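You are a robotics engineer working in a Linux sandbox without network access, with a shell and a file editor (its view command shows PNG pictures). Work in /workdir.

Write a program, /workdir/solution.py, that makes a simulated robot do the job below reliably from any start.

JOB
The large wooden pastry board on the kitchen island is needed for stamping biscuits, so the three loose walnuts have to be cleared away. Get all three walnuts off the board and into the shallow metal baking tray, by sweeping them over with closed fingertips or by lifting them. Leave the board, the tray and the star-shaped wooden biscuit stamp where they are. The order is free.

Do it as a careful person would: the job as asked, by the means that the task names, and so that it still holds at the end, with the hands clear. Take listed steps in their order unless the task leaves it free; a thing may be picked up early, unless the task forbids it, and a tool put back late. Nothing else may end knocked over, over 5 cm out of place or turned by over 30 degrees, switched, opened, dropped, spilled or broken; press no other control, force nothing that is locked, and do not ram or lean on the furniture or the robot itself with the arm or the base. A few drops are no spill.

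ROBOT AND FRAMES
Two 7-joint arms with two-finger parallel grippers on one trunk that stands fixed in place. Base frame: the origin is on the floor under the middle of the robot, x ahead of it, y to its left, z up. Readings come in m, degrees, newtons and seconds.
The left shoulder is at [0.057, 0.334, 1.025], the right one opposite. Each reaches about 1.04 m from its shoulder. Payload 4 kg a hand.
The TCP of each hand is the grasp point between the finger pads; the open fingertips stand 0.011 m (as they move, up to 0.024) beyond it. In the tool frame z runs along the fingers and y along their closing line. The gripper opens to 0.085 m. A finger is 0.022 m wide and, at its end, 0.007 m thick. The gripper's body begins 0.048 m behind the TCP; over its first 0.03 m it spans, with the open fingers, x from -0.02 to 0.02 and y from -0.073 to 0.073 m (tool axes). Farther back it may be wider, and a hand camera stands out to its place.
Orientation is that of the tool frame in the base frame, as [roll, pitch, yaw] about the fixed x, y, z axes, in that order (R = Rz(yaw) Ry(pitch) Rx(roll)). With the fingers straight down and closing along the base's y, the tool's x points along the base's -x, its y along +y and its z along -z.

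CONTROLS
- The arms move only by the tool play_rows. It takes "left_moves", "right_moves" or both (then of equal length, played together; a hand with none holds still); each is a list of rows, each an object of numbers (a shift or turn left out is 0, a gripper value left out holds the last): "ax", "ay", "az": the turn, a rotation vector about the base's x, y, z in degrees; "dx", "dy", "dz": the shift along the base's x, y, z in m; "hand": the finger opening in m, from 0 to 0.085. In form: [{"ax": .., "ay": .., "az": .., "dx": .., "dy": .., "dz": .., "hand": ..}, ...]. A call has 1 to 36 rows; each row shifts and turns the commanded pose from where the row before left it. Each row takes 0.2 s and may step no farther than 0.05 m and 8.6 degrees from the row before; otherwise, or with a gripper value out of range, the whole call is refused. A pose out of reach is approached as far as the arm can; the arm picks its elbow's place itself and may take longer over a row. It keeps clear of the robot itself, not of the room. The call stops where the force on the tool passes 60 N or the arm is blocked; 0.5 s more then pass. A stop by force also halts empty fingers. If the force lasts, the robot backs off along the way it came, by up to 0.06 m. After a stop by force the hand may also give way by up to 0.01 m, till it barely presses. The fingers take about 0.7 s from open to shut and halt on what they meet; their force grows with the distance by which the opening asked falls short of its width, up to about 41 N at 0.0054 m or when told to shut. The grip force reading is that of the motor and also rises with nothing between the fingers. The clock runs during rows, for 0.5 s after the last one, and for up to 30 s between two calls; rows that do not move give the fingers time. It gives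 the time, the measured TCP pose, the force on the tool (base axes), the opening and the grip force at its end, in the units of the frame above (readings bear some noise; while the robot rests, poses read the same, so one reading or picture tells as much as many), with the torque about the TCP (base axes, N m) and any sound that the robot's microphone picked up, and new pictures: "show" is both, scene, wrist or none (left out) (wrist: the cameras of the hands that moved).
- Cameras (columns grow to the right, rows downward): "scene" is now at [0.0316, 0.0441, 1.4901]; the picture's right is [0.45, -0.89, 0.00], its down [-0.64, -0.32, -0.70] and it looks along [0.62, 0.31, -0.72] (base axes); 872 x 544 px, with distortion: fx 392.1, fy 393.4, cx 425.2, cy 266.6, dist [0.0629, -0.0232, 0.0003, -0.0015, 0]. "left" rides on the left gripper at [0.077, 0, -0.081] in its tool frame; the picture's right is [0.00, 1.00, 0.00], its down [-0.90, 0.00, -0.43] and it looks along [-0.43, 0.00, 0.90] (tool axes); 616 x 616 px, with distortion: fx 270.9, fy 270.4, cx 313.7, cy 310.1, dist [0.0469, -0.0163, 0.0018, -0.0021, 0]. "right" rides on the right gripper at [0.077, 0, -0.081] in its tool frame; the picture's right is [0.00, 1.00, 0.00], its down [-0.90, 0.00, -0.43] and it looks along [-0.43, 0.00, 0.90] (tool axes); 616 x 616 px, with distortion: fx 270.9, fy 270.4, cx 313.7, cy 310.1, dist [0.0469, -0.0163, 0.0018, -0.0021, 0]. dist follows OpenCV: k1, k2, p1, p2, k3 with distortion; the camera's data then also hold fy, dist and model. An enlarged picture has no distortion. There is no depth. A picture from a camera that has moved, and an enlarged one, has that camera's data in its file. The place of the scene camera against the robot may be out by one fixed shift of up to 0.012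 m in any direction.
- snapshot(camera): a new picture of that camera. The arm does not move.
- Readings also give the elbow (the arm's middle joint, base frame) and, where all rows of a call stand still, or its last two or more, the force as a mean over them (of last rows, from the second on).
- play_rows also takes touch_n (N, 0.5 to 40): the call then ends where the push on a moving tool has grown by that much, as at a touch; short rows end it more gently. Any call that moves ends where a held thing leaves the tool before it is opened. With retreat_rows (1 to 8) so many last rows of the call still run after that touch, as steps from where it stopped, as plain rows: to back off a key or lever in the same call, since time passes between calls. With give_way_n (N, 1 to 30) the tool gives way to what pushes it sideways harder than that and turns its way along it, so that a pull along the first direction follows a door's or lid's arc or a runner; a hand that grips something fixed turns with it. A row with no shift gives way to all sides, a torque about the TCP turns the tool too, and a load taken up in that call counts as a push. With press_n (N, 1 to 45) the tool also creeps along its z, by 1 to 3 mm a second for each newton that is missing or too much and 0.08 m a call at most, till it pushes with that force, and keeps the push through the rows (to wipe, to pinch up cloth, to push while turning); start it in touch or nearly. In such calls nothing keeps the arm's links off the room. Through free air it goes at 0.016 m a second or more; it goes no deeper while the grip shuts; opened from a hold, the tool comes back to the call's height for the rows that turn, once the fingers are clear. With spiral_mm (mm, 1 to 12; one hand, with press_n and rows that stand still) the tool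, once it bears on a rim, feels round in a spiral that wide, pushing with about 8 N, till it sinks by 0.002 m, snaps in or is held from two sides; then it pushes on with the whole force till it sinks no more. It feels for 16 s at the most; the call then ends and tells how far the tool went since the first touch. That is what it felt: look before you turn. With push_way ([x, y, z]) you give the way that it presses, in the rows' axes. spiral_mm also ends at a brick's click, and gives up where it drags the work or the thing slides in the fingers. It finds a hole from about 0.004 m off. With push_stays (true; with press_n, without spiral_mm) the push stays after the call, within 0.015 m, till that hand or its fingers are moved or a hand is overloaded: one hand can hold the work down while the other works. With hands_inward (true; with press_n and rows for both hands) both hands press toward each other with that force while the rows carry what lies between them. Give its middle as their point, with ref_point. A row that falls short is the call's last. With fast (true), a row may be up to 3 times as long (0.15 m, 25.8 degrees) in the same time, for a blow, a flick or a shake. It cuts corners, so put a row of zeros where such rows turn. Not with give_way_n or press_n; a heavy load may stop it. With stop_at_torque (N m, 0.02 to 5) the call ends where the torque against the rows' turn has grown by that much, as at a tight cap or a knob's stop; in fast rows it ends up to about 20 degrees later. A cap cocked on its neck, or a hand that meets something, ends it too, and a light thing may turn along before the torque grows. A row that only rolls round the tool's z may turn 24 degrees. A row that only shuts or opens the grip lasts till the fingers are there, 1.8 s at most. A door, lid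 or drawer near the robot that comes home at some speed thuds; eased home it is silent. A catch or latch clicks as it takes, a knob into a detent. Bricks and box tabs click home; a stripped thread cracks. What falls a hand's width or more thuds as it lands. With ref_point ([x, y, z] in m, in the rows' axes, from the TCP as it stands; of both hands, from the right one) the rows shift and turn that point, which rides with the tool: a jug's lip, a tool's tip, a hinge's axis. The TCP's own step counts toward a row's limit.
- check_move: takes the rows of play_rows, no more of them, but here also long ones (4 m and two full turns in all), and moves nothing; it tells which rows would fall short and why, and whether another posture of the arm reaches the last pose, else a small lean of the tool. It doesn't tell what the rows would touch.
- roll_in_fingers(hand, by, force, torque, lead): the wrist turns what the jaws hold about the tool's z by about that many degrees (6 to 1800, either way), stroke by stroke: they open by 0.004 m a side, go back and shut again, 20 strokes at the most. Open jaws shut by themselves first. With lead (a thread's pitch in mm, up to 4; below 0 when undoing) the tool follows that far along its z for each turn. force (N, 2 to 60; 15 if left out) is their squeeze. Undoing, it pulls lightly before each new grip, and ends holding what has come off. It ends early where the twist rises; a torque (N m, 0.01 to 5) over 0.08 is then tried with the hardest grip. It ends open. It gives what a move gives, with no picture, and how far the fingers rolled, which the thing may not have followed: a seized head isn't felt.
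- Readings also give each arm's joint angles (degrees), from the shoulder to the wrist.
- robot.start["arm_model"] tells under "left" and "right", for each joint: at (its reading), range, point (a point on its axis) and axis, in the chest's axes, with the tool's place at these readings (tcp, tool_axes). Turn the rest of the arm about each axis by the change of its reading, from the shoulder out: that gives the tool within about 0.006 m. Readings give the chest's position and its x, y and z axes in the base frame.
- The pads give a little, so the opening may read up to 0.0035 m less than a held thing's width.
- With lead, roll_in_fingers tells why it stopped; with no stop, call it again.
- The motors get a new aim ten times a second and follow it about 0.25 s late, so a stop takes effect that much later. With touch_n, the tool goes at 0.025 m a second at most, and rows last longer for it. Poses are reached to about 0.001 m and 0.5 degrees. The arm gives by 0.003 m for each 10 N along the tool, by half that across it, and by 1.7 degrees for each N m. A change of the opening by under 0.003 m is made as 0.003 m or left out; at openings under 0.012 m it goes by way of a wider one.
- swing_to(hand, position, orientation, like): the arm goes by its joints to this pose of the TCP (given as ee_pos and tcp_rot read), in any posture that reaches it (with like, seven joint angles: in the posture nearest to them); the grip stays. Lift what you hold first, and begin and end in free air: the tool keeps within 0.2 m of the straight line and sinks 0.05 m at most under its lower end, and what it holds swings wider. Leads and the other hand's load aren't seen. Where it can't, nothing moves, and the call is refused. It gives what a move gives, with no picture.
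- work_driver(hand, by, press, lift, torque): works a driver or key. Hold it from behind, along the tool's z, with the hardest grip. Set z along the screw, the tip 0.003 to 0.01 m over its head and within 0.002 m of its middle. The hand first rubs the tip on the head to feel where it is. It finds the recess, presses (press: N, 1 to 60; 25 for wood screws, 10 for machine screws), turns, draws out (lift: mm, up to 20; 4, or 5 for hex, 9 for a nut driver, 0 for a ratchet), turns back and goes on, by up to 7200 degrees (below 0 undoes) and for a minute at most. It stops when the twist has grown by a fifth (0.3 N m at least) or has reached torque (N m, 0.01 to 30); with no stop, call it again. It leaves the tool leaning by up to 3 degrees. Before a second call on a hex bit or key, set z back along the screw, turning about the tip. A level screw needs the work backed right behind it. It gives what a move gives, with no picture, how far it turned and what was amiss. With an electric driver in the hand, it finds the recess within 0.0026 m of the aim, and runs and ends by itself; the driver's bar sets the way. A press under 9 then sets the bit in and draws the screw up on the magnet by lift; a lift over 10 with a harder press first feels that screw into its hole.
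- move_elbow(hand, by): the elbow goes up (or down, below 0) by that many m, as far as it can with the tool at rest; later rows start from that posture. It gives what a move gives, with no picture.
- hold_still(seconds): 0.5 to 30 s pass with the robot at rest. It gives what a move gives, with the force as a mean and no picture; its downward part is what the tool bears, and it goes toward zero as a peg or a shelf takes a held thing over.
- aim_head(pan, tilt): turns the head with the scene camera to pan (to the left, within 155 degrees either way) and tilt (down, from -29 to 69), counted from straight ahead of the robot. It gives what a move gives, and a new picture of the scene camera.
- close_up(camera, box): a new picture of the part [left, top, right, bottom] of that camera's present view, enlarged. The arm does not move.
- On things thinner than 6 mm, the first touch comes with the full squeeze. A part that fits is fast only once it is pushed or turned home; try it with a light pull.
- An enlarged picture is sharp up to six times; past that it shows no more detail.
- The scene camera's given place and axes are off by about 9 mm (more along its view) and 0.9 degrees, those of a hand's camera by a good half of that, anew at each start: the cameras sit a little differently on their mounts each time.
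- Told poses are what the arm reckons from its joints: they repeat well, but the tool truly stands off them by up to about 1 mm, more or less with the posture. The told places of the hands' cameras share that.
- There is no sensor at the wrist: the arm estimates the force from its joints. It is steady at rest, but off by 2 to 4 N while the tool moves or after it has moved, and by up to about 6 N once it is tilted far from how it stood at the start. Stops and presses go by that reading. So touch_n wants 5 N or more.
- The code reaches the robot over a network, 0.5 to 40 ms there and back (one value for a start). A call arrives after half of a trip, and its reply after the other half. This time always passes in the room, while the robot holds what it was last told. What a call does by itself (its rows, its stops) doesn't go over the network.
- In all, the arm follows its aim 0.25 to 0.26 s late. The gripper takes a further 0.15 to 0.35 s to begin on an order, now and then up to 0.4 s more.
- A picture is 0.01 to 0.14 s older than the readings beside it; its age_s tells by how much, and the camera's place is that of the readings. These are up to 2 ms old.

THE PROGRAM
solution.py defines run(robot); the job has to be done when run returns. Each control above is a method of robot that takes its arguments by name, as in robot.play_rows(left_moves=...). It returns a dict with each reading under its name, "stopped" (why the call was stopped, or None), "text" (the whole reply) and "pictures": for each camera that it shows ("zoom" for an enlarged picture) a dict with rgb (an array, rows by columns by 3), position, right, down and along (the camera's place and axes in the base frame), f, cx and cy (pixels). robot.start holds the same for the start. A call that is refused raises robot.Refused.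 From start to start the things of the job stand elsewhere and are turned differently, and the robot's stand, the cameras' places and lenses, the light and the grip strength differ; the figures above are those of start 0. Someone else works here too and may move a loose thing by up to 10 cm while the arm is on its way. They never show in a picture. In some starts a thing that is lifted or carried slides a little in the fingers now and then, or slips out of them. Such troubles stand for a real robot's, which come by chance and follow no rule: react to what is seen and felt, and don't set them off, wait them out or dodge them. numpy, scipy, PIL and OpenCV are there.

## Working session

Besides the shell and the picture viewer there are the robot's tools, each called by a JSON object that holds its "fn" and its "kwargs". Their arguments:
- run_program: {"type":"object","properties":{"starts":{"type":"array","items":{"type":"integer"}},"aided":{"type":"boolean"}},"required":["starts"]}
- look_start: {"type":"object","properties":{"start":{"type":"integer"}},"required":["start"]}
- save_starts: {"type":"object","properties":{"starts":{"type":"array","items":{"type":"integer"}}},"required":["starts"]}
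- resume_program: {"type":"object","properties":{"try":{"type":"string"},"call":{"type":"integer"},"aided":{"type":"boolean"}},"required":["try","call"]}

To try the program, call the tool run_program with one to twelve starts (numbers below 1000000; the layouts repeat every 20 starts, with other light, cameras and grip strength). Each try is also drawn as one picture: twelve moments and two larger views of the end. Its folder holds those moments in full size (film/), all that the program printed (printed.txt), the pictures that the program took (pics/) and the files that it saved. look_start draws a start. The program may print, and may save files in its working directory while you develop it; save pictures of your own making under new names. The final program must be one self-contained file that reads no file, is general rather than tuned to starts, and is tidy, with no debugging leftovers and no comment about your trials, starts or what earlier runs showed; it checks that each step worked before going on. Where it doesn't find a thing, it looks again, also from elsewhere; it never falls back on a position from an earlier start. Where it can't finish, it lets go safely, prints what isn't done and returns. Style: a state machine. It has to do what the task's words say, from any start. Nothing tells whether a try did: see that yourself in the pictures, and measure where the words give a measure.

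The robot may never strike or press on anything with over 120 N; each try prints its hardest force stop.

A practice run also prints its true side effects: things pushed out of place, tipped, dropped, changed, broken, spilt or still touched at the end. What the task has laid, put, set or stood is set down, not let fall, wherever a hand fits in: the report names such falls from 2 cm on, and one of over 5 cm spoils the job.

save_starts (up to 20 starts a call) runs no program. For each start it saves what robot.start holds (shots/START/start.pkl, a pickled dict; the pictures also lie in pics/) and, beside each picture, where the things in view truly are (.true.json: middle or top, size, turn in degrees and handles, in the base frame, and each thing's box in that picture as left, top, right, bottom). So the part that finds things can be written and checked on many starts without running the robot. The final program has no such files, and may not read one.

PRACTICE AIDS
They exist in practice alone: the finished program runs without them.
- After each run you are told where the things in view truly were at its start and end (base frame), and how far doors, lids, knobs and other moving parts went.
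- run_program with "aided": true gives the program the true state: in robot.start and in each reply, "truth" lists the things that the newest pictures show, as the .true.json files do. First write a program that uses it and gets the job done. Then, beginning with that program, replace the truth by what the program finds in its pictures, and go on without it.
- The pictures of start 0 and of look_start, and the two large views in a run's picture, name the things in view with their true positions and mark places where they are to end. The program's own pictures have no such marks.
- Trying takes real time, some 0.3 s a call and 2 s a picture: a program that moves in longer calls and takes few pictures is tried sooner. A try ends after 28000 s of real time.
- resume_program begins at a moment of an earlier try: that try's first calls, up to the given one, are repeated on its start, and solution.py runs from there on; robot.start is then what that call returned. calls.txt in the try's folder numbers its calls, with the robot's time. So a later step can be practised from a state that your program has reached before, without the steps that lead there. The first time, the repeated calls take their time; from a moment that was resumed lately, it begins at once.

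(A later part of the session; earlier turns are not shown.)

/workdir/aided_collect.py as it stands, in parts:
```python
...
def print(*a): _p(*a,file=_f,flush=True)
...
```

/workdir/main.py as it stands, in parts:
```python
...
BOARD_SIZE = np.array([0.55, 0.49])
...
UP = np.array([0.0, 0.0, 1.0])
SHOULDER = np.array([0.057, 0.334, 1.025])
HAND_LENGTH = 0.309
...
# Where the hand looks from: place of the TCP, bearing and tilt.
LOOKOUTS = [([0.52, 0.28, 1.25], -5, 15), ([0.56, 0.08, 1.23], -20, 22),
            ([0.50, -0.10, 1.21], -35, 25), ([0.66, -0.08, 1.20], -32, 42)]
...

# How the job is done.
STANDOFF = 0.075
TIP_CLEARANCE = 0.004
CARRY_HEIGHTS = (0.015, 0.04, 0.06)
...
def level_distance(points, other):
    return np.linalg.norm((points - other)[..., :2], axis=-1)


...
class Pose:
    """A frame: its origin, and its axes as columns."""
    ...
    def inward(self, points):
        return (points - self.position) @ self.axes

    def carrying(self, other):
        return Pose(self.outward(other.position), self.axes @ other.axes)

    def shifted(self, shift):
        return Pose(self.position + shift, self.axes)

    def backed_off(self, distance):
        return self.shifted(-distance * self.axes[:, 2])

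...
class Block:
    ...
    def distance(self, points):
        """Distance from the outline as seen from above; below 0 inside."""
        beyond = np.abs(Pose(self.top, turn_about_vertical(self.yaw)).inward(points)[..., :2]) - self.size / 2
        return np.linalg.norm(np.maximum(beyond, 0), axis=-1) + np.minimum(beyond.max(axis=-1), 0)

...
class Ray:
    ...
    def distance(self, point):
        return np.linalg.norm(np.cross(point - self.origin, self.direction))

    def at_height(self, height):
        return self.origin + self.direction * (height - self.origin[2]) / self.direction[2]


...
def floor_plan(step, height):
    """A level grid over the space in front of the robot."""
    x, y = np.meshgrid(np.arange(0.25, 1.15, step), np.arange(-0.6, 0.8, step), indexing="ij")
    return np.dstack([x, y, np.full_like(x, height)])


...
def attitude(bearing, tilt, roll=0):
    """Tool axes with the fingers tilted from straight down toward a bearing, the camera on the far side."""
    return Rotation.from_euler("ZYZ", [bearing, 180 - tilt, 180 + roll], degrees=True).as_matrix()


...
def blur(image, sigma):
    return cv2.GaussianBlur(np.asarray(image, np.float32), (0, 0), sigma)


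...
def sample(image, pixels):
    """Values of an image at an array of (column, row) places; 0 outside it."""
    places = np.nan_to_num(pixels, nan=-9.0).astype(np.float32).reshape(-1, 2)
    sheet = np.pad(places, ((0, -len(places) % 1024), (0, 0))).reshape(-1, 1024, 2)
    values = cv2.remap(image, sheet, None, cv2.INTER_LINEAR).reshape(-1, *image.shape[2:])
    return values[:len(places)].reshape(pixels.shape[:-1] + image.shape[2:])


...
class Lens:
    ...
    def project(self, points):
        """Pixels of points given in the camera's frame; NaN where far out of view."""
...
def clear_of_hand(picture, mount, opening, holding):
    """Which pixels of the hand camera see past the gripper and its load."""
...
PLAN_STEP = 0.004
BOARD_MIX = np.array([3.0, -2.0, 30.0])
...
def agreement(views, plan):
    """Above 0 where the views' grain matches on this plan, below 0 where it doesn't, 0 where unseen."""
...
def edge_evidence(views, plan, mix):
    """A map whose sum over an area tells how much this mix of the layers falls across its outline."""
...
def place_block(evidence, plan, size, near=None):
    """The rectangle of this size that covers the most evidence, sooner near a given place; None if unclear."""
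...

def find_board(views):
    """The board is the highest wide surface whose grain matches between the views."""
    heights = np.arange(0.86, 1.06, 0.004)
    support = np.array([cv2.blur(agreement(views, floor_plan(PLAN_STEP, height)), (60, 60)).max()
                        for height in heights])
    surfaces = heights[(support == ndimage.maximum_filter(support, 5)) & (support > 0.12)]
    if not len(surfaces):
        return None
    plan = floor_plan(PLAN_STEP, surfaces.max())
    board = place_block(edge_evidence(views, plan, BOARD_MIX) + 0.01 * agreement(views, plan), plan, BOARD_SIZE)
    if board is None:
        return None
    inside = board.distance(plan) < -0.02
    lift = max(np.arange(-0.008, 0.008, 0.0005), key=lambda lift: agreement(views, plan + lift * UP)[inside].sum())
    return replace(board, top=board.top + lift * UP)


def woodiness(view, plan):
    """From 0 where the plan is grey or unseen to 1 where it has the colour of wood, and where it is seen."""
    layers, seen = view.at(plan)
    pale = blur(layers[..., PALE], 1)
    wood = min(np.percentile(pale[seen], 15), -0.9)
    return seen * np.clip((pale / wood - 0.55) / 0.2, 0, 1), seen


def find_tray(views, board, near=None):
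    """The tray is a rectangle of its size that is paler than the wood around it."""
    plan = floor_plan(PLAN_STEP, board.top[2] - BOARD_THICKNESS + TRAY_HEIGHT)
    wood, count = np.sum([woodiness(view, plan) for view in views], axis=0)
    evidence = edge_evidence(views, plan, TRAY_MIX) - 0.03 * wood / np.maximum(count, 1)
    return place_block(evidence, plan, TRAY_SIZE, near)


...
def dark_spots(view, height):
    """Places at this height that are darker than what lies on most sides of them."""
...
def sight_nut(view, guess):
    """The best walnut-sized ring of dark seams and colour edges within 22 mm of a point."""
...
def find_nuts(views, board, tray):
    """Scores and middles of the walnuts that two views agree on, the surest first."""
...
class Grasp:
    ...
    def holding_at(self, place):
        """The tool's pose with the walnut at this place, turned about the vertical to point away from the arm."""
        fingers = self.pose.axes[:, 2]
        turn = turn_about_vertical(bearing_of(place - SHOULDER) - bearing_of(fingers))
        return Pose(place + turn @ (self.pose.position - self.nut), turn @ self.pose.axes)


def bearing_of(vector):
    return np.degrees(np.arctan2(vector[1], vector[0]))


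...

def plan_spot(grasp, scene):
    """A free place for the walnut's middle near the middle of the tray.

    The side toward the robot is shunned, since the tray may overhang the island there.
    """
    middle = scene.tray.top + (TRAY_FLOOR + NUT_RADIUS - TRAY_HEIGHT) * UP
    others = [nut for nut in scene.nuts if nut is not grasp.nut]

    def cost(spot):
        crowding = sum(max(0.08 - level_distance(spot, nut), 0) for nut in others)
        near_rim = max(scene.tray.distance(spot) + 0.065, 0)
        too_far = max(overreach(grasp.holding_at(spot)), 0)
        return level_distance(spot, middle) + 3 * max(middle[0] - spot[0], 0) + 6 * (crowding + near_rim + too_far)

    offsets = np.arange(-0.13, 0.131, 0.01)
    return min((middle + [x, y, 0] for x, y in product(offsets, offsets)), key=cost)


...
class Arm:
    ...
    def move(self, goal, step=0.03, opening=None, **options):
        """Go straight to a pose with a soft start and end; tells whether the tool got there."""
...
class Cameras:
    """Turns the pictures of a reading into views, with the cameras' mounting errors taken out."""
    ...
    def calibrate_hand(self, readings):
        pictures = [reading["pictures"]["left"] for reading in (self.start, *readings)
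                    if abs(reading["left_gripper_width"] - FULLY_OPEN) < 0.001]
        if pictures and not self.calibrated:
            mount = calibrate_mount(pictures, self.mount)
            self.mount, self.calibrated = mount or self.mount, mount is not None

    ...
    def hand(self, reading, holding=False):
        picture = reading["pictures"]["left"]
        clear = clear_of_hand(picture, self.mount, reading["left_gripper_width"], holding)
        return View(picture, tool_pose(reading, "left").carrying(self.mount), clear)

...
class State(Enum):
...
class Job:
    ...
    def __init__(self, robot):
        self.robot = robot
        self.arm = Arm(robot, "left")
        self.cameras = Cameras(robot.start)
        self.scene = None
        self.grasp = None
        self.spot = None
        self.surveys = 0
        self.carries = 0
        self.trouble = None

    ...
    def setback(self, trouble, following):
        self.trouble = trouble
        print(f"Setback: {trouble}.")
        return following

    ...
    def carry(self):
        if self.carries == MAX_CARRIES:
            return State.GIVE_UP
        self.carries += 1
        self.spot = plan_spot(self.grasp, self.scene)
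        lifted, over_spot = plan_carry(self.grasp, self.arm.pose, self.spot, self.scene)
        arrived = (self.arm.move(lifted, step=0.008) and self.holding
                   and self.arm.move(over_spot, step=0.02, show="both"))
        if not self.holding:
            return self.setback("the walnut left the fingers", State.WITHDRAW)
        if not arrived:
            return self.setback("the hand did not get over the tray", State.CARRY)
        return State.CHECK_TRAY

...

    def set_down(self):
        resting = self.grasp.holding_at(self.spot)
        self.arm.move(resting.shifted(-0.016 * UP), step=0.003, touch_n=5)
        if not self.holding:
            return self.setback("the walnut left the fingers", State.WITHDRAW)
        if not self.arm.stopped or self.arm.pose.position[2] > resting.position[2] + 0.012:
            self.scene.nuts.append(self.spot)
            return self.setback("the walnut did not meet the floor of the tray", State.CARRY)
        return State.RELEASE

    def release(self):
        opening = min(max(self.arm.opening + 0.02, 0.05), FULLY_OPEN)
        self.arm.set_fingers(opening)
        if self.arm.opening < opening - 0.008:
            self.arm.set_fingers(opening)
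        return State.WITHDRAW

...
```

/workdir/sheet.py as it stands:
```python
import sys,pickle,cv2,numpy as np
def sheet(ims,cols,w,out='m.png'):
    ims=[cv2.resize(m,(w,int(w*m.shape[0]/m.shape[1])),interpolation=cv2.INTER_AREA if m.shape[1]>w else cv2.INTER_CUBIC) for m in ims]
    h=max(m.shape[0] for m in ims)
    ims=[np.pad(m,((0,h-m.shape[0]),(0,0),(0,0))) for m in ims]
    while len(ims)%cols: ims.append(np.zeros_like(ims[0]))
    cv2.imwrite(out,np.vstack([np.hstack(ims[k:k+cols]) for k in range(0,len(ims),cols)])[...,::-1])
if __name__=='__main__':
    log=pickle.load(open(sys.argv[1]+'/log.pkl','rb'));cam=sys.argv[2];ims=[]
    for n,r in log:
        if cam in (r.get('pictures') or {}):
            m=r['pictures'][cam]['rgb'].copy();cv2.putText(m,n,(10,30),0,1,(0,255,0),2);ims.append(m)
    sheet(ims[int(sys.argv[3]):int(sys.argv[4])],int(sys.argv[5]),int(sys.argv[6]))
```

View /workdir/runs/005_start107/film.png

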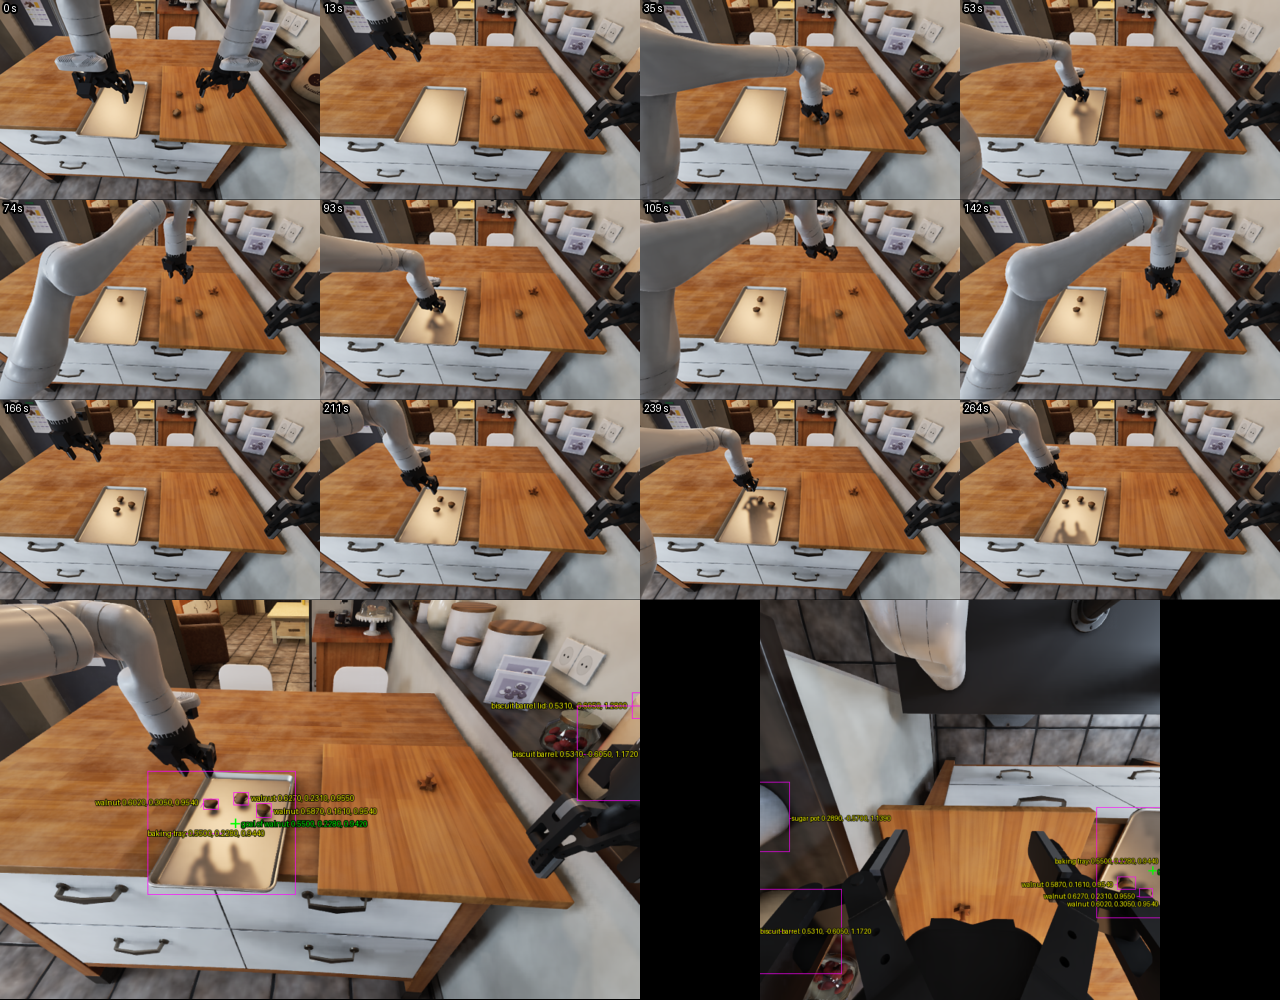

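```bash
cd /workdir && cat > rp.py <<'EOF'
import pickle,glob,time,numpy as np,sys
from main import *
import main
np.set_printoptions(precision=3,suppress=True,linewidth=220)
def load(d):
    log=pickle.load(open(d+'/log.pkl','rb'));S=[];prev=None
    for n,r in log:
        if n=='survey':
            if prev!='survey' or 'scene' in r['pictures']: S.append([])
            S[-1].append(r)
        prev=n
    C=Cameras(log[0][1]);C.calibrate_hand(S[0][:4])
    return log,S,C
EOF
cat > v3.py <<'EOF'
from rp import *
log,S,C=load('runs/005_start107')
for R in S:
  for k in sorted({4,len(R)}):
    V=[C.hand(r) for r in R[:k]]
    hs=np.arange(0.92, 0.99, 0.004)
    print(k,np.array([cv2.blur(agreement(V, floor_plan(PLAN_STEP, h)), (60, 60)).max() for h in hs]).round(2))
    b=find_board(V);t=find_tray(V,b)
    print('   ',b.top,[(round(float(s),2),p) for s,p in find_nuts(V,b,t)])
EOF
python v3.py; grep -c . runs/005_start1*/trace.txt; grep -h "board" runs/005_start1{01,19}/trace.txt
```

```text
4 [0.13 0.12 0.16 0.17 0.18 0.18 0.2  0.22 0.29 0.4  0.49 0.47 0.33 0.16 0.12 0.08 0.07 0.05]
    [ 0.638 -0.228  0.961] [(0.35, array([ 0.614, -0.082,  0.976])), (0.33, array([ 0.525, -0.171,  0.976])), (0.26, array([ 0.483, -0.065,  0.976]))]
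4 [0.09 0.13 0.16 0.17 0.17 0.15 0.16 0.19 0.32 0.44 0.5  0.44 0.29 0.17 0.14 0.1  0.09 0.07]
    [ 0.638 -0.228  0.96 ] [(0.4, array([0.627, 0.235, 0.951])), (0.35, array([ 0.526, -0.171,  0.975])), (0.34, array([ 0.614, -0.082,  0.975]))]
4 [0.11 0.11 0.14 0.16 0.17 0.17 0.19 0.21 0.3  0.45 0.54 0.48 0.32 0.17 0.14 0.1  0.09 0.07]
    [ 0.638 -0.228  0.961] [(0.41, array([0.627, 0.234, 0.952])), (0.33, array([ 0.525, -0.171,  0.976]))]
9 [0.33 0.47 0.58 0.65 0.67 0.64 0.56 0.48 0.4  0.38 0.46 0.41 0.29 0.25 0.24 0.19 0.2  0.15]
    [ 0.638 -0.228  0.96 ] [(0.41, array([0.628, 0.234, 0.951])), (0.41, array([0.548, 0.233, 0.951])), (0.34, array([ 0.525, -0.171,  0.975]))]
4 [0.09 0.13 0.16 0.16 0.16 0.12 0.13 0.21 0.33 0.48 0.54 0.45 0.29 0.2  0.17 0.14 0.13 0.11]
    [ 0.638 -0.232  0.96 ] [(0.41, array([0.588, 0.166, 0.951])), (0.4, array([0.627, 0.235, 0.951]))]
9 [0.26 0.36 0.46 0.51 0.52 0.5  0.5  0.46 0.46 0.42 0.46 0.38 0.29 0.28 0.27 0.25 0.25 0.21]
    [ 0.65  -0.256  0.944] [(0.42, array([0.549, 0.233, 0.954])), (0.42, array([0.627, 0.234, 0.953])), (0.4, array([0.587, 0.166, 0.952]))]
runs/005_start101/trace.txt:96
runs/005_start107/trace.txt:165
runs/005_start119/trace.txt:96
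      board [ 0.778 -0.276  0.967] 0.0 tray [0.69  0.208 0.957] 118.5 stamp [ 0.83  -0.332  1.022] nuts [ 0.664 -0.221  0.982] [ 0.753 -0.133  0.982] [ 0.625 -0.115  0.982] True True
      board [ 0.774 -0.284  0.966] 0.0 tray [0.69  0.208 0.956] 118.5 stamp [ 0.83  -0.332  1.021] nuts [0.688 0.206 0.957] [ 0.665 -0.222  0.981] [ 0.753 -0.134  0.981] True True
      board [ 0.778 -0.276  0.966] 0.0 tray [0.69  0.208 0.956] 118.5 stamp [ 0.834 -0.336  1.021] nuts [0.689 0.286 0.957] [0.688 0.205 0.957] [ 0.665 -0.222  0.981] True True
      board [ 0.774 -0.28   0.966] 0.0 tray [0.69  0.208 0.956] 120.0 stamp [ 0.834 -0.34   1.021] nuts [0.688 0.206 0.957] [0.69  0.286 0.957] [0.765 0.196 0.957] True True
      board [ 0.674 -0.068  0.963] 0.0 tray [0.594 0.388 0.953] 159.0 stamp [ 0.73  -0.12   1.018] nuts [ 0.566 -0.009  0.978] [0.655 0.081 0.978] [0.526 0.099 0.978] True True
      board [ 0.674 -0.068  0.963] 0.0 tray [0.594 0.388 0.953] 159.0 stamp [ 0.734 -0.124  1.018] nuts [0.596 0.388 0.954] [ 0.566 -0.008  0.978] [0.656 0.08  0.978] True True
      board [ 0.674 -0.068  0.963] 0.0 tray [0.594 0.388 0.953] 159.0 stamp [ 0.734 -0.124  1.018] nuts [0.596 0.388 0.954] [0.674 0.408 0.954] [ 0.566 -0.008  0.978] True True
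      board [ 0.678 -0.072  0.963] 0.0 tray [0.594 0.388 0.953] 159.0 stamp [ 0.734 -0.124  1.018] nuts [0.596 0.388 0.954] [0.615 0.307 0.954] [0.674 0.408 0.954] True True
```

```bash
cd /workdir && cat > v4.py <<'EOF'
from rp import *
from sheet import sheet
log,S,C=load('runs/005_start107')
R=S[3];ims=[]
w=np.array([.548,.233,.954])
for r in R[:4]:
    v=C.hand(r);m=r['pictures']['left']['rgb'].copy();m[v.layers[...,3]<.5]//=2
    sp=dark_spots(v,.96)
    for g in sp:
        p=v.lens.project(v.camera.inward(g));cv2.circle(m,p.astype(int),2,(0,255,0),-1)
        s=sight_nut(v,g)
        if s.distance(w)<.03: print(round(s.outline,2),round(s.off_colour,2),round(s.distance(w),4),s.at_height(.954))
    print('--');ims.append(m)
sheet(ims,2,616)
EOF
python v4.py
```

```text
0.41 0 0.0005 [0.548 0.233 0.954]
--
0.0 0 0.0018 [0.548 0.231 0.954]
--
--
--
```

View /workdir/m.png

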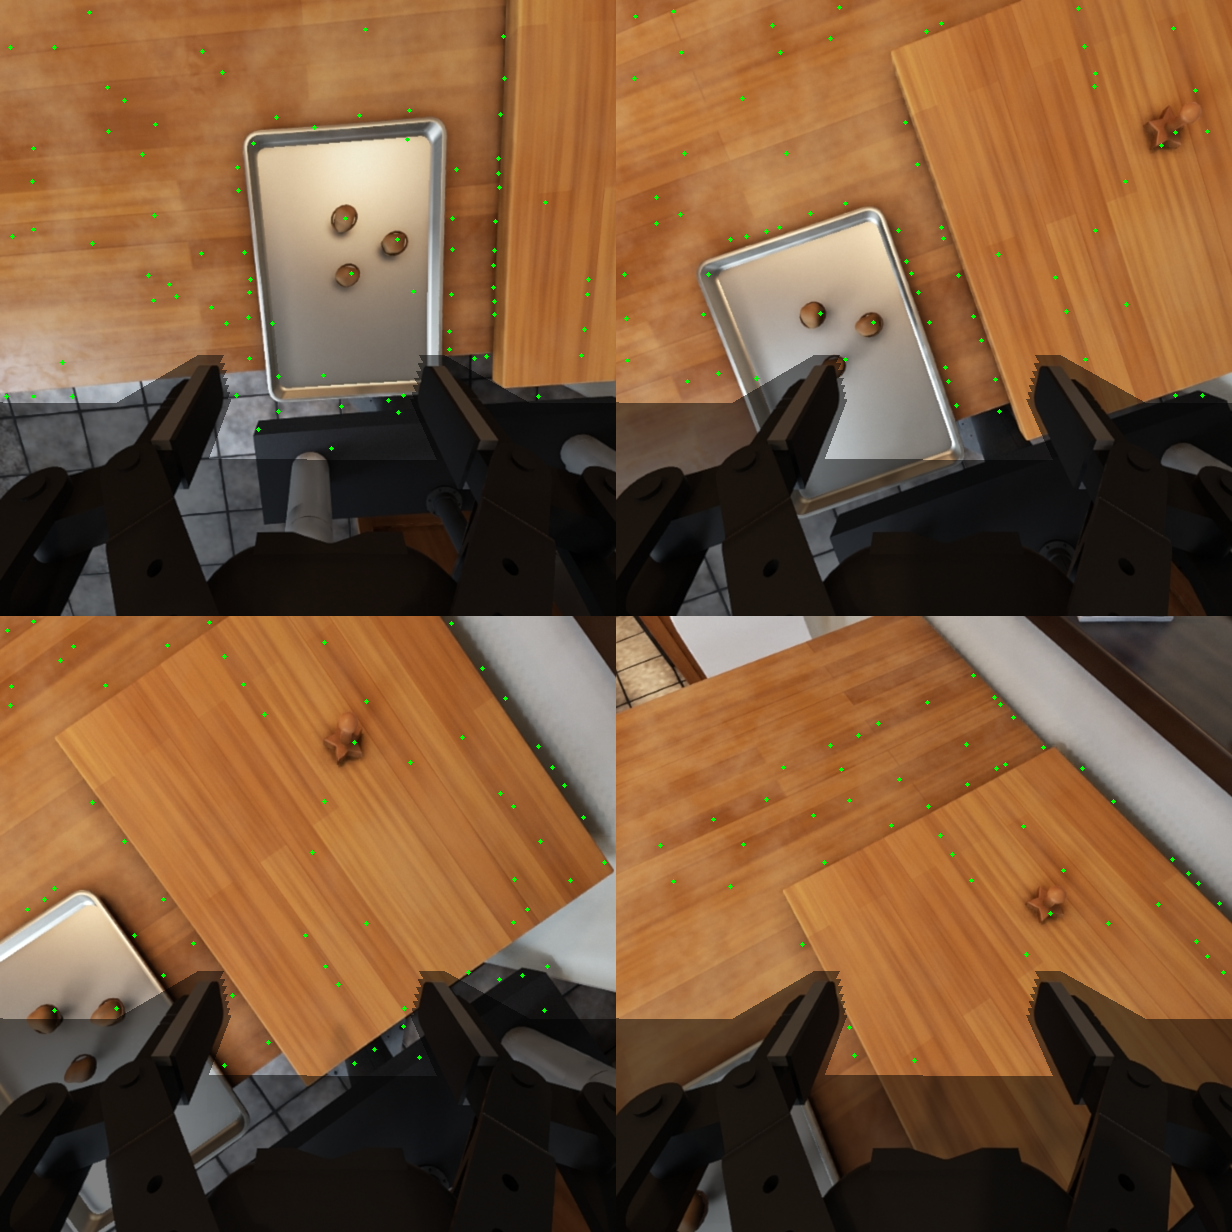

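```bash
cd /workdir && cat > v5.py <<'EOF'
from rp import *
from sheet import sheet
log,S,C=load('runs/005_start107')
pic=S[0][0]['pictures']['left'];clear=clear_of_hand(pic,C.mount,.085,False)
dist=ndimage.distance_transform_edt(np.pad(clear,1))[1:-1,1:-1].astype(np.float32);lens=Lens(pic)
X,Y=np.meshgrid(np.arange(.3,1.01,.02),np.arange(-.5,.7,.02),indexing='ij');P=np.dstack([X,Y,0*X+.965])
ROI=((X>.37)&(X<.9)&(Y>-.36)&(Y<.2))|((X>.44)&(X<.9)&(Y>0)&(Y<.54))
CORE=((X>.43)&(X<.84)&(Y>-.26)&(Y<.15))|((X>.5)&(X<.86)&(Y>0)&(Y<.5))
def q(l):
    cam=Pose(np.array(l[:3]),attitude(l[3],l[4])).carrying(C.mount);d=P-cam.position;r=np.linalg.norm(d,axis=-1)
    px=lens.project(cam.inward(P));m=sample(dist,px)
    ok=np.clip((m-271*.028/r)/10,0,1)
    el=-d[...,2]/r
    return ok*np.minimum(.42/r,1)*np.clip((el-.45)/.3,0,1),d/r[...,None]
def cover(Q):
    best=0
    for (a,u),(b,v) in combinations(Q,2):
        ang=np.arccos(np.clip((u*v).sum(-1),-1,1));best=np.maximum(best,np.minimum(a,b)*np.clip(ang/.3,0,1))
    return best
def score(Q):
    c=cover(Q);return -((1-c[ROI])**2).mean()-2*((1-c[CORE])**2).mean()
def feasible(l):
    p=Pose(np.array(l[:3]),attitude(l[3],l[4]))
    return l[0]>=.38 and 1.15<=l[2]<=1.3 and np.linalg.norm(p.backed_off(HAND_LENGTH).position-SHOULDER)<.70 and np.linalg.norm(p.position[:2]-[.25,-.28])>.26 and 10<=l[4]<=45 and abs(l[3]-bearing_of(p.position-SHOULDER))<35
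def opt(L,fixed=(),n=2500):
    rng=np.random.default_rng(0);L=[np.array(l,float) for l in L];Q=[q(l) for l in L];F=[q(l) for l in fixed];s=score(Q+F)
    for i in range(n):
        k=i%len(L);l=L[k]+rng.normal(size=5)*[.02,.02,.015,4,3]
        if not feasible(l): continue
        Q2=Q[:];Q2[k]=q(l);s2=score(Q2+F)
        if s2>s: s,Q,L[k]=s2,Q2,l
    return s,L,cover(Q+F)
if __name__=='__main__':
    ims=[]
    def show(c): ims.append((np.dstack([c,c,c*(~ROI*.5+.5)])*255).astype(np.uint8)[::-1,::-1])
    old=[[*p,b,t] for p,b,t in LOOKOUTS];Q=[q(l) for l in old];print(score(Q));show(cover(Q))
    for L in ([[.45,.38,1.26,0,22],[.45,.2,1.26,-10,22],[.45,.05,1.26,-20,22],[.46,-.1,1.24,-30,25]],
              [[.45,.38,1.26,0,22],[.45,.2,1.26,-10,22],[.40,.05,1.26,-20,22],[.46,-.1,1.24,-30,25],[.6,.0,1.22,-25,28]]):
        s,L,c=opt(L);print(s,c[CORE].min(),c[ROI].min());print(np.array(L));show(c)
    sheet(ims,3,500)
EOF
python v5.py
```

```text
-0.6531473863110182
-0.08115524033005805 0.651623672232074 0.0
[[  0.498   0.411   1.261 -14.621  20.505]
 [  0.5     0.226   1.28   -2.697  18.125]
 [  0.543   0.014   1.262 -29.275  25.769]
 [  0.465  -0.11    1.24  -54.122  25.654]]
-0.029798193324028843 0.7621863041323049 0.23332419784676475
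[[  0.55    0.383   1.274 -21.108  13.871]
 [  0.614   0.202   1.231  17.282  18.765]
 [  0.38    0.072   1.261 -25.472  20.38 ]
 [  0.483  -0.109   1.256 -39.675  26.291]
 [  0.618   0.005   1.223 -46.532  27.928]]
```

View /workdir/m.png

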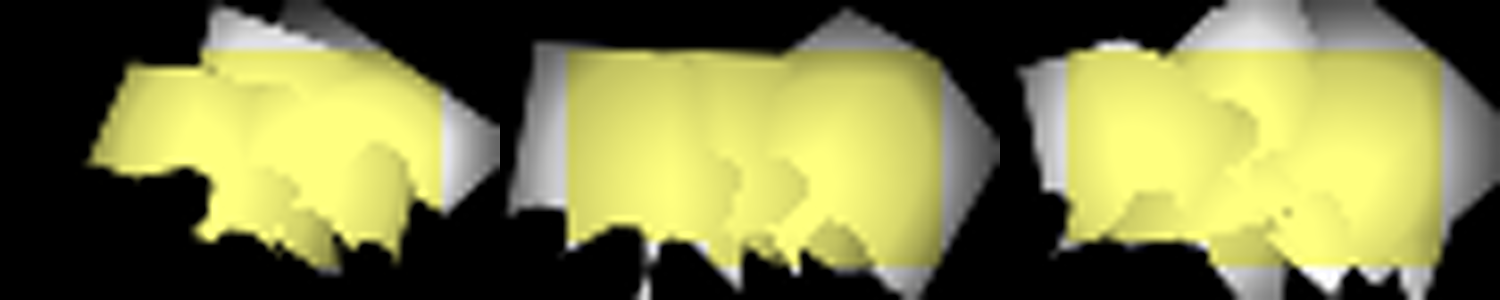

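```bash
cd /workdir && cat > ed.py <<'EOF'
def cut(s,a,b,new=''):
    i=s.index(a);j=s.index(b,i);return s[:i]+new+s[j:]
def rep(s,a,b):
    assert s.count(a)==1,(s.count(a),a);return s.replace(a,b)
EOF
python - <<'EOF'
from ed import *
s=open('main.py').read()
s=cut(s,'LOOKOUTS = [','\n# How the job','''LOOKOUTS = [([0.50, 0.41, 1.26], -10, 21), ([0.50, 0.22, 1.28], -5, 20),
            ([0.54, 0.02, 1.26], -28, 26), ([0.47, -0.11, 1.24], -50, 26)]
MORE_LOOKOUTS = [([0.62, -0.02, 1.22], -45, 30), ([0.70, 0.16, 1.22], -8, 30), ([0.64, 0.42, 1.23], 10, 25),
                 ([0.40, 0.36, 1.26], 5, 15), ([0.38, 0.07, 1.26], -28, 18)]
''')
s=cut(s,'def find_board','def woodiness','''def find_board(views):
    """The board is a rectangle of its size, yellower than the island, at the height where its grain matches."""
    spacing = 0.004
    heights = np.arange(0.86, 1.06, spacing)
    matches = np.array([agreement(views, floor_plan(PLAN_STEP, height)) for height in heights])
    support = np.maximum(ndimage.uniform_filter(matches, (1, 15, 15)), 0).mean(axis=(1, 2))
    level = heights[support.argmax()]
    for _ in range(2):
        plan = floor_plan(PLAN_STEP, level)
        board = place_block(edge_evidence(views, plan, BOARD_MIX) + 0.01 * agreement(views, plan), plan, BOARD_SIZE)
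        if board is None:
            return None
        support = matches[:, board.distance(plan) < -0.04].mean(axis=1)
        best = support[1:-1].argmax() + 1
        below, peak, above = support[best - 1:best + 2]
        if peak <= max(below, above, 0):
            return None
        level = heights[best] + spacing / 2 * (below - above) / (below - 2 * peak + above)
    return replace(board, top=np.r_[board.top[:2], level])


''')
s=rep(s,'TIP_CLEARANCE = 0.004','TIP_CLEARANCE = 0.003')
s=cut(s,'    def set_down','    def release','''    def set_down(self):
        resting = self.grasp.holding_at(self.spot)
        came_close = self.arm.move(resting.shifted(0.012 * UP), step=0.004, touch_n=9)
        if came_close and self.holding:
            self.arm.move(resting.shifted(-0.016 * UP), step=0.003, touch_n=5)
        if not self.holding:
            return self.setback("the walnut left the fingers", State.WITHDRAW)
        if not (came_close and self.arm.stopped):
            self.bad_spots.append(self.spot)
            return self.setback("the walnut did not meet the floor of the tray", State.CARRY)
        return State.RELEASE

''')
s=rep(s,'def plan_spot(grasp, scene):','def plan_spot(grasp, scene, bad_spots):')
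s=rep(s,'others = [nut for nut in scene.nuts if nut is not grasp.nut]','taken = [nut for nut in scene.nuts if nut is not grasp.nut] + bad_spots')
s=rep(s,'level_distance(spot, nut), 0) for nut in others)','level_distance(spot, place), 0) for place in taken)')
s=rep(s,'plan_spot(self.grasp, self.scene)','plan_spot(self.grasp, self.scene, self.bad_spots)')
s=rep(s,"        self.spot = None\n","        self.spot = None\n        self.bad_spots = []\n")
s=rep(s,"        self.carries = 0\n        return State.APPROACH","        self.carries, self.bad_spots = 0, []\n        return State.APPROACH")
open('main.py','w').write(s)
EOF
cat > v6.py <<'EOF'
from rp import *
import v5
from sheet import sheet
ims=[]
for L in (LOOKOUTS,LOOKOUTS+MORE_LOOKOUTS):
    Q=[v5.q([*p,b,t]) for p,b,t in L];c=v5.cover(Q);print(v5.score(Q),c[v5.CORE].min(),c[v5.ROI].min(),[round(np.linalg.norm(Pose(np.array(p),attitude(b,t)).backed_off(HAND_LENGTH).position-SHOULDER),2).item() for p,b,t in L])
for d in sorted(glob.glob('runs/00[34]_*')):
    log=pickle.load(open(d+'/log.pkl','rb'));C=Cameras(log[0][1]);R=[r for n,r in log if n.startswith('survey')];C.calibrate_hand(R)
    B=[t for n,r in log for t in r.get('truth',[]) if t['name']=='pastry board'][0]
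    b=find_board([C.hand(r) for r in R]);print(d[-2:],(b.top-B['centre']-.014*UP)*1e3,b.yaw)
log,S,C=load('runs/005_start107')
for R in S:
    t=time.time();b=find_board([C.hand(r) for r in R]);print(len(R),b.top,b.yaw,time.time()-t)
EOF
python v6.py
```

```text
-0.09318142093908185 0.6773611474695208 0.0 [0.63, 0.65, 0.68, 0.68]
-0.01936810190523211 0.7790209305973638 0.0 [0.63, 0.65, 0.68, 0.68, 0.69, 0.69, 0.67, 0.6, 0.62]
t1 [ 5.     5.    -0.025] 0.0
14 [1.    3.    1.708] 0.0
19 [-1.     2.    -0.577] 0.0
t9 [-2.     3.     0.643] 0.0
20 [ 5.     0.    -1.265] 0.0
24 [ 1.     6.    -2.876] 0.0
27 [0.    3.    0.551] 0.0
33 [1.    2.    0.022] 0.0
35 [0.    5.    2.278] 0.0
37 [ 1.    3.   -0.26] 0.0
42 [3.    0.    1.938] 0.0
48 [ 4.     3.    -2.774] 0.0
51 [ 7.     1.    -1.803] 0.0
56 [7.    0.    0.402] 0.0
4 [ 0.638 -0.228  0.961] 0.0 2.799438714981079
4 [ 0.638 -0.228  0.96 ] 0.0 2.9065568447113037
9 [ 0.638 -0.228  0.96 ] 0.0 4.479166746139526
9 [ 0.638 -0.232  0.959] 0.0 4.366879224777222
```

```bash
cd /workdir && cat main.py tail.py > solution.py; python -c "import solution"
```

```text
(no output)
```

{"fn": "run_program", "kwargs": {"starts": [200,202,203,204,205,206,207,208,209,210,214,217]}}

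```text
start 200: the program ran to its end; ended at 149 s after 49 calls; force stops 0; side effects: none; picture: runs/006_start200/film.png
truly, at the start (base frame, m): walnut middle [0.575, 0.034, 0.979], turned -90.0 degrees; baking tray middle [0.68, 0.259, 0.944], turned 0.0 degrees; walnut middle [0.705, 0.014, 0.978], turned -90.0 degrees; walnut middle [0.615, -0.076, 0.978], turned -90.0 degrees; pastry board middle [0.725, -0.136, 0.949], turned -90.0 degrees
truly, at the end (base frame, m): walnut middle [0.725, 0.2, 0.955], turned -71.0 degrees; baking tray middle [0.68, 0.259, 0.944], turned 0.0 degrees; walnut middle [0.676, 0.26, 0.954], turned -70.0 degrees; walnut middle [0.745, 0.3, 0.954], turned -55.0 degrees; sugar pot middle [0.339, -0.62, 1.139], turned -85.0 degrees; pastry board middle [0.725, -0.136, 0.949], turned -90.0 degrees; star biscuit stamp middle [0.785, -0.189, 0.988], turned -90.0 degrees
truly, parts that move: island upper right drawer slides from 0 (shut) to 440 (open) mm: 0 at the start, 0 to 0 on the way, 0 at the end; island upper left drawer slides from 0 (shut) to 440 (open) mm: 0 at the start, 0 to 0 on the way, 0 at the end
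Done: all three walnuts lie in the tray.

start 202: the program ran to its end; ended at 153 s after 49 calls; force stops 0; side effects: none; picture: runs/006_start202/film.png
truly, at the start (base frame, m): walnut middle [0.625, 0.01, 0.979], turned -90.0 degrees; baking tray middle [0.73, 0.235, 0.944], turned 0.0 degrees; walnut middle [0.755, -0.01, 0.978], turned -90.0 degrees; walnut middle [0.665, -0.1, 0.978], turned -90.0 degrees
truly, at the end (base frame, m): walnut middle [0.722, 0.233, 0.955], turned -55.0 degrees; baking tray middle [0.73, 0.235, 0.944], turned 0.0 degrees; walnut middle [0.787, 0.282, 0.954], turned -66.0 degrees; walnut middle [0.795, 0.192, 0.954], turned -60.0 degrees; glass trivet middle [0.389, -0.57, 1.191], turned -80.0 degrees; sugar pot middle [0.389, -0.57, 1.139], turned -85.0 degrees; pastry board middle [0.775, -0.16, 0.949], turned -90.0 degrees
truly, parts that move: island upper right drawer slides from 0 (shut) to 440 (open) mm: 0 at the start, 0 to 0 on the way, 0 at the end; island upper left drawer slides from 0 (shut) to 440 (open) mm: 0 at the start, 0 to 0 on the way, 0 at the end
Done: all three walnuts lie in the tray.

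start 203: the program ran to its end; ended at 149 s after 49 calls; force stops 0; side effects: none; picture: runs/006_start203/film.png
truly, at the start (base frame, m): walnut middle [0.575, 0.082, 0.979], turned -90.0 degrees; baking tray middle [0.64, 0.335, 0.944], turned -3.0 degrees; walnut middle [0.705, 0.062, 0.978], turned -90.0 degrees; walnut middle [0.615, -0.028, 0.978], turned -90.0 degrees; pastry board middle [0.725, -0.088, 0.949], turned -90.0 degrees
truly, at the end (base frame, m): walnut middle [0.639, 0.336, 0.955], turned -64.0 degrees; baking tray middle [0.64, 0.335, 0.944], turned -3.0 degrees; walnut middle [0.68, 0.266, 0.954], turned -73.0 degrees; walnut middle [0.707, 0.376, 0.954], turned -49.0 degrees; sugar pot middle [0.339, -0.57, 1.139], turned -85.0 degrees; pastry board middle [0.725, -0.088, 0.949], turned -90.0 degrees; star biscuit stamp middle [0.785, -0.141, 0.988], turned -90.0 degrees
truly, parts that move: island upper right drawer slides from 0 (shut) to 440 (open) mm: 0 at the start, 0 to 0 on the way, 0 at the end; island upper left drawer slides from 0 (shut) to 440 (open) mm: 0 at the start, 0 to 0 on the way, 0 at the end
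Done: all three walnuts lie in the tray.

start 204: the program ran to its end; ended at 149 s after 49 calls; force stops 0; side effects: none; picture: runs/006_start204/film.png
truly, at the start (base frame, m): walnut middle [0.575, 0.056, 0.979], turned -90.0 degrees; baking tray middle [0.669, 0.396, 0.944], turned 154.0 degrees; walnut middle [0.705, 0.036, 0.978], turned -90.0 degrees; walnut middle [0.615, -0.054, 0.978], turned -90.0 degrees; pastry board middle [0.725, -0.114, 0.949], turned -90.0 degrees
truly, at the end (base frame, m): walnut middle [0.668, 0.399, 0.955], turned -55.0 degrees; baking tray middle [0.669, 0.396, 0.944], turned 154.0 degrees; walnut middle [0.697, 0.325, 0.954], turned -65.0 degrees; walnut middle [0.746, 0.416, 0.954], turned -47.0 degrees; pastry board middle [0.725, -0.114, 0.949], turned -90.0 degrees; star biscuit stamp middle [0.785, -0.167, 0.988], turned -90.0 degrees
truly, parts that move: island upper right drawer slides from 0 (shut) to 440 (open) mm: 0 at the start, 0 to 0 on the way, 0 at the end; island upper left drawer slides from 0 (shut) to 440 (open) mm: 0 at the start, 0 to 0 on the way, 0 at the end
Done: all three walnuts lie in the tray.

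start 205: the program ran to its end; ended at 151 s after 49 calls; force stops 0; side effects: none; picture: runs/006_start205/film.png
truly, at the start (base frame, m): walnut middle [0.625, 0.015, 0.979], turned -90.0 degrees; baking tray middle [0.713, 0.305, 0.944], turned -7.0 degrees; walnut middle [0.755, -0.005, 0.978], turned -90.0 degrees; walnut middle [0.665, -0.095, 0.978], turned -90.0 degrees
truly, at the end (base frame, m): walnut middle [0.705, 0.305, 0.955], turned -57.0 degrees; baking tray middle [0.713, 0.305, 0.944], turned -7.0 degrees; walnut middle [0.779, 0.335, 0.954], turned -64.0 degrees; walnut middle [0.767, 0.255, 0.954], turned -55.0 degrees; glass trivet middle [0.389, -0.57, 1.191], turned -80.0 degrees; sugar pot middle [0.389, -0.57, 1.139], turned -85.0 degrees; pastry board middle [0.775, -0.155, 0.949], turned -90.0 degrees
truly, parts that move: island upper right drawer slides from 0 (shut) to 440 (open) mm: 0 at the start, 0 to 0 on the way, 0 at the end; island upper left drawer slides from 0 (shut) to 440 (open) mm: 0 at the start, 0 to 0 on the way, 0 at the end
Done: all three walnuts lie in the tray.

start 206: the program ran to its end; ended at 149 s after 49 calls; force stops 0; side effects: none; picture: runs/006_start206/film.png
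truly, at the start (base frame, m): walnut middle [0.575, -0.015, 0.979], turned -90.0 degrees; baking tray middle [0.689, 0.31, 0.944], turned -14.0 degrees; walnut middle [0.705, -0.035, 0.978], turned -90.0 degrees; walnut middle [0.615, -0.125, 0.978], turned -90.0 degrees; pastry board middle [0.725, -0.185, 0.949], turned -90.0 degrees
truly, at the end (base frame, m): walnut middle [0.689, 0.312, 0.955], turned -57.0 degrees; baking tray middle [0.689, 0.31, 0.944], turned -14.0 degrees; walnut middle [0.768, 0.303, 0.954], turned -63.0 degrees; walnut middle [0.727, 0.232, 0.954], turned -56.0 degrees; sugar pot middle [0.339, -0.62, 1.139], turned -85.0 degrees; pastry board middle [0.725, -0.185, 0.949], turned -90.0 degrees; star biscuit stamp middle [0.785, -0.238, 0.988], turned -90.0 degrees
truly, parts that move: island upper right drawer slides from 0 (shut) to 440 (open) mm: 0 at the start, 0 to 0 on the way, 0 at the end; island upper left drawer slides from 0 (shut) to 440 (open) mm: 0 at the start, 0 to 0 on the way, 0 at the end
Done: all three walnuts lie in the tray.

start 207: the program ran to its end; ended at 149 s after 49 calls; force stops 0; side effects: none; picture: runs/006_start207/film.png
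truly, at the start (base frame, m): walnut middle [0.484, -0.065, 0.979], turned -90.0 degrees; baking tray middle [0.55, 0.228, 0.944], turned -1.0 degrees; walnut middle [0.614, -0.085, 0.978], turned -90.0 degrees; walnut middle [0.524, -0.175, 0.978], turned -90.0 degrees; pastry board middle [0.634, -0.235, 0.949], turned -90.0 degrees; star biscuit stamp middle [0.694, -0.288, 0.988], turned -90.0 degrees
truly, at the end (base frame, m): walnut middle [0.551, 0.231, 0.955], turned -59.0 degrees; baking tray middle [0.55, 0.228, 0.944], turned -1.0 degrees; walnut middle [0.607, 0.292, 0.954], turned -56.0 degrees; walnut middle [0.607, 0.172, 0.954], turned -61.0 degrees; sugar pot middle [0.289, -0.57, 1.139], turned -85.0 degrees; pastry board middle [0.634, -0.235, 0.949], turned -90.0 degrees; star biscuit stamp middle [0.694, -0.288, 0.988], turned -90.0 degrees; biscuit barrel middle [0.531, -0.605, 1.172], turned -145.0 degrees
truly, parts that move: island upper right drawer slides from 0 (shut) to 440 (open) mm: 0 at the start, 0 to 0 on the way, 0 at the end; island upper left drawer slides from 0 (shut) to 440 (open) mm: 0 at the start, 0 to 0 on the way, 0 at the end
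Done: all three walnuts lie in the tray.

start 208: the program ran to its end; ended at 150 s after 49 calls; force stops 0; side effects: none; picture: runs/006_start208/film.png
truly, at the start (base frame, m): walnut middle [0.532, -0.065, 0.979], turned -90.0 degrees; baking tray middle [0.667, 0.265, 0.944], turned 162.0 degrees; walnut middle [0.662, -0.085, 0.978], turned -90.0 degrees; walnut middle [0.572, -0.175, 0.978], turned -90.0 degrees; glass trivet middle [0.339, -0.57, 1.191], turned -80.0 degrees; sugar pot middle [0.339, -0.57, 1.139], turned -85.0 degrees; pastry board middle [0.682, -0.235, 0.949], turned -90.0 degrees
truly, at the end (base frame, m): walnut middle [0.736, 0.227, 0.955], turned -58.0 degrees; baking tray middle [0.667, 0.265, 0.944], turned 162.0 degrees; walnut middle [0.666, 0.268, 0.954], turned -56.0 degrees; walnut middle [0.738, 0.318, 0.954], turned -49.0 degrees; sugar pot middle [0.339, -0.57, 1.139], turned -85.0 degrees; pastry board middle [0.682, -0.235, 0.949], turned -90.0 degrees; star biscuit stamp middle [0.742, -0.288, 0.988], turned -90.0 degrees
truly, parts that move: island upper right drawer slides from 0 (shut) to 440 (open) mm: 0 at the start, 0 to 0 on the way, 0 at the end; island upper left drawer slides from 0 (shut) to 440 (open) mm: 0 at the start, 0 to 0 on the way, 0 at the end
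Done: all three walnuts lie in the tray.

start 209: the program ran to its end; ended at 148 s after 49 calls; force stops 0; side effects: none; picture: runs/006_start209/film.png
truly, at the start (base frame, m): walnut middle [0.45, -0.065, 0.979], turned -90.0 degrees; baking tray middle [0.555, 0.16, 0.944], turned 0.0 degrees; walnut middle [0.58, -0.085, 0.978], turned -90.0 degrees; walnut middle [0.49, -0.175, 0.978], turned -90.0 degrees; pastry board middle [0.6, -0.235, 0.949], turned -90.0 degrees; star biscuit stamp middle [0.66, -0.288, 0.988], turned -90.0 degrees
truly, at the end (base frame, m): walnut middle [0.594, 0.23, 0.955], turned -55.0 degrees; baking tray middle [0.555, 0.16, 0.944], turned 0.0 degrees; walnut middle [0.555, 0.16, 0.954], turned -70.0 degrees; walnut middle [0.614, 0.1, 0.954], turned -64.0 degrees; sugar pot middle [0.289, -0.57, 1.139], turned -85.0 degrees; pastry board middle [0.6, -0.235, 0.949], turned -90.0 degrees; star biscuit stamp middle [0.66, -0.288, 0.988], turned -90.0 degrees; biscuit barrel lid middle [0.531, -0.605, 1.28], turned -43.0 degrees; biscuit barrel middle [0.531, -0.605, 1.172], turned -145.0 degrees
truly, parts that move: island upper right drawer slides from 0 (shut) to 440 (open) mm: 0 at the start, 0 to 0 on the way, 0 at the end
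Done: all three walnuts lie in the tray.

start 210: the program ran to its end; ended at 148 s after 49 calls; force stops 0; side effects: none; picture: runs/006_start210/film.png
truly, at the start (base frame, m): walnut middle [0.503, -0.065, 0.979], turned -90.0 degrees; baking tray middle [0.611, 0.197, 0.944], turned 173.0 degrees; walnut middle [0.633, -0.085, 0.978], turned -90.0 degrees; walnut middle [0.543, -0.175, 0.978], turned -90.0 degrees; pastry board middle [0.653, -0.235, 0.949], turned -90.0 degrees
truly, at the end (base frame, m): walnut middle [0.607, 0.199, 0.955], turned -60.0 degrees; baking tray middle [0.611, 0.197, 0.944], turned 173.0 degrees; walnut middle [0.647, 0.129, 0.954], turned -72.0 degrees; walnut middle [0.688, 0.22, 0.954], turned -55.0 degrees; sugar pot middle [0.339, -0.57, 1.139], turned -85.0 degrees; pastry board middle [0.653, -0.235, 0.949], turned -90.0 degrees; star biscuit stamp middle [0.713, -0.288, 0.988], turned -90.0 degrees
truly, parts that move: island upper right drawer slides from 0 (shut) to 440 (open) mm: 0 at the start, 0 to 0 on the way, 0 at the end
Done: all three walnuts lie in the tray.

start 214: the program ran to its end; ended at 658 s after 141 calls; force stops 0; side effects: none; picture: runs/006_start214/film.png
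truly, at the start (base frame, m): walnut middle [0.655, -0.065, 0.979], turned -90.0 degrees; baking tray middle [0.766, 0.184, 0.944], turned -177.0 degrees; walnut middle [0.785, -0.085, 0.978], turned -90.0 degrees; walnut middle [0.695, -0.175, 0.978], turned -90.0 degrees; glass trivet middle [0.339, -0.57, 1.191], turned -80.0 degrees; sugar pot middle [0.339, -0.57, 1.139], turned -85.0 degrees
truly, at the end (base frame, m): walnut middle [0.655, -0.065, 0.979], turned -90.0 degrees; baking tray middle [0.766, 0.184, 0.944], turned -177.0 degrees; walnut middle [0.785, -0.085, 0.978], turned -90.0 degrees; walnut middle [0.695, -0.175, 0.978], turned -90.0 degrees; sugar pot middle [0.339, -0.57, 1.139], turned -85.0 degrees
truly, parts that move: island upper right drawer slides from 0 (shut) to 440 (open) mm: 0 at the start, 0 to 0 on the way, 0 at the end
Setback: a walnut was not found.
Setback: a walnut was not found.
Setback: a walnut was not found.
Setback: the walnut is not where it was seen.
Setback: the walnut is not where it was seen.
Setback: a walnut was not found.
Setback: a walnut was not found.
Setback: a walnut was not found.
Setback: a walnut was not found.
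Setback: a walnut was not found.
Setback: the walnut is not where it was seen.
Setback: a walnut was not found.
Setback: the walnut is not where it was seen.
Setback: a walnut was not found.
Not done: 0 of the 3 walnuts were last seen in the tray; a walnut was not found.

start 217: the program ran to its end; ended at 153 s after 49 calls; force stops 0; side effects: none; picture: runs/006_start217/film.png
truly, at the start (base frame, m): walnut middle [0.647, -0.065, 0.979], turned -90.0 degrees; baking tray middle [0.706, 0.256, 0.944], turned -36.0 degrees; walnut middle [0.777, -0.085, 0.978], turned -90.0 degrees; walnut middle [0.687, -0.175, 0.978], turned -90.0 degrees; sugar pot middle [0.339, -0.57, 1.139], turned -85.0 degrees
truly, at the end (base frame, m): walnut middle [0.704, 0.256, 0.955], turned -62.0 degrees; baking tray middle [0.706, 0.256, 0.944], turned -36.0 degrees; walnut middle [0.704, 0.176, 0.954], turned -73.0 degrees; walnut middle [0.783, 0.277, 0.954], turned -52.0 degrees; sugar pot middle [0.339, -0.57, 1.139], turned -85.0 degrees
truly, parts that move: island upper right drawer slides from 0 (shut) to 440 (open) mm: 0 at the start, 0 to 0 on the way, 0 at the end; island upper left drawer slides from 0 (shut) to 440 (open) mm: 0 at the start, 0 to 0 on the way, 0 at the end
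Done: all three walnuts lie in the tray.
```

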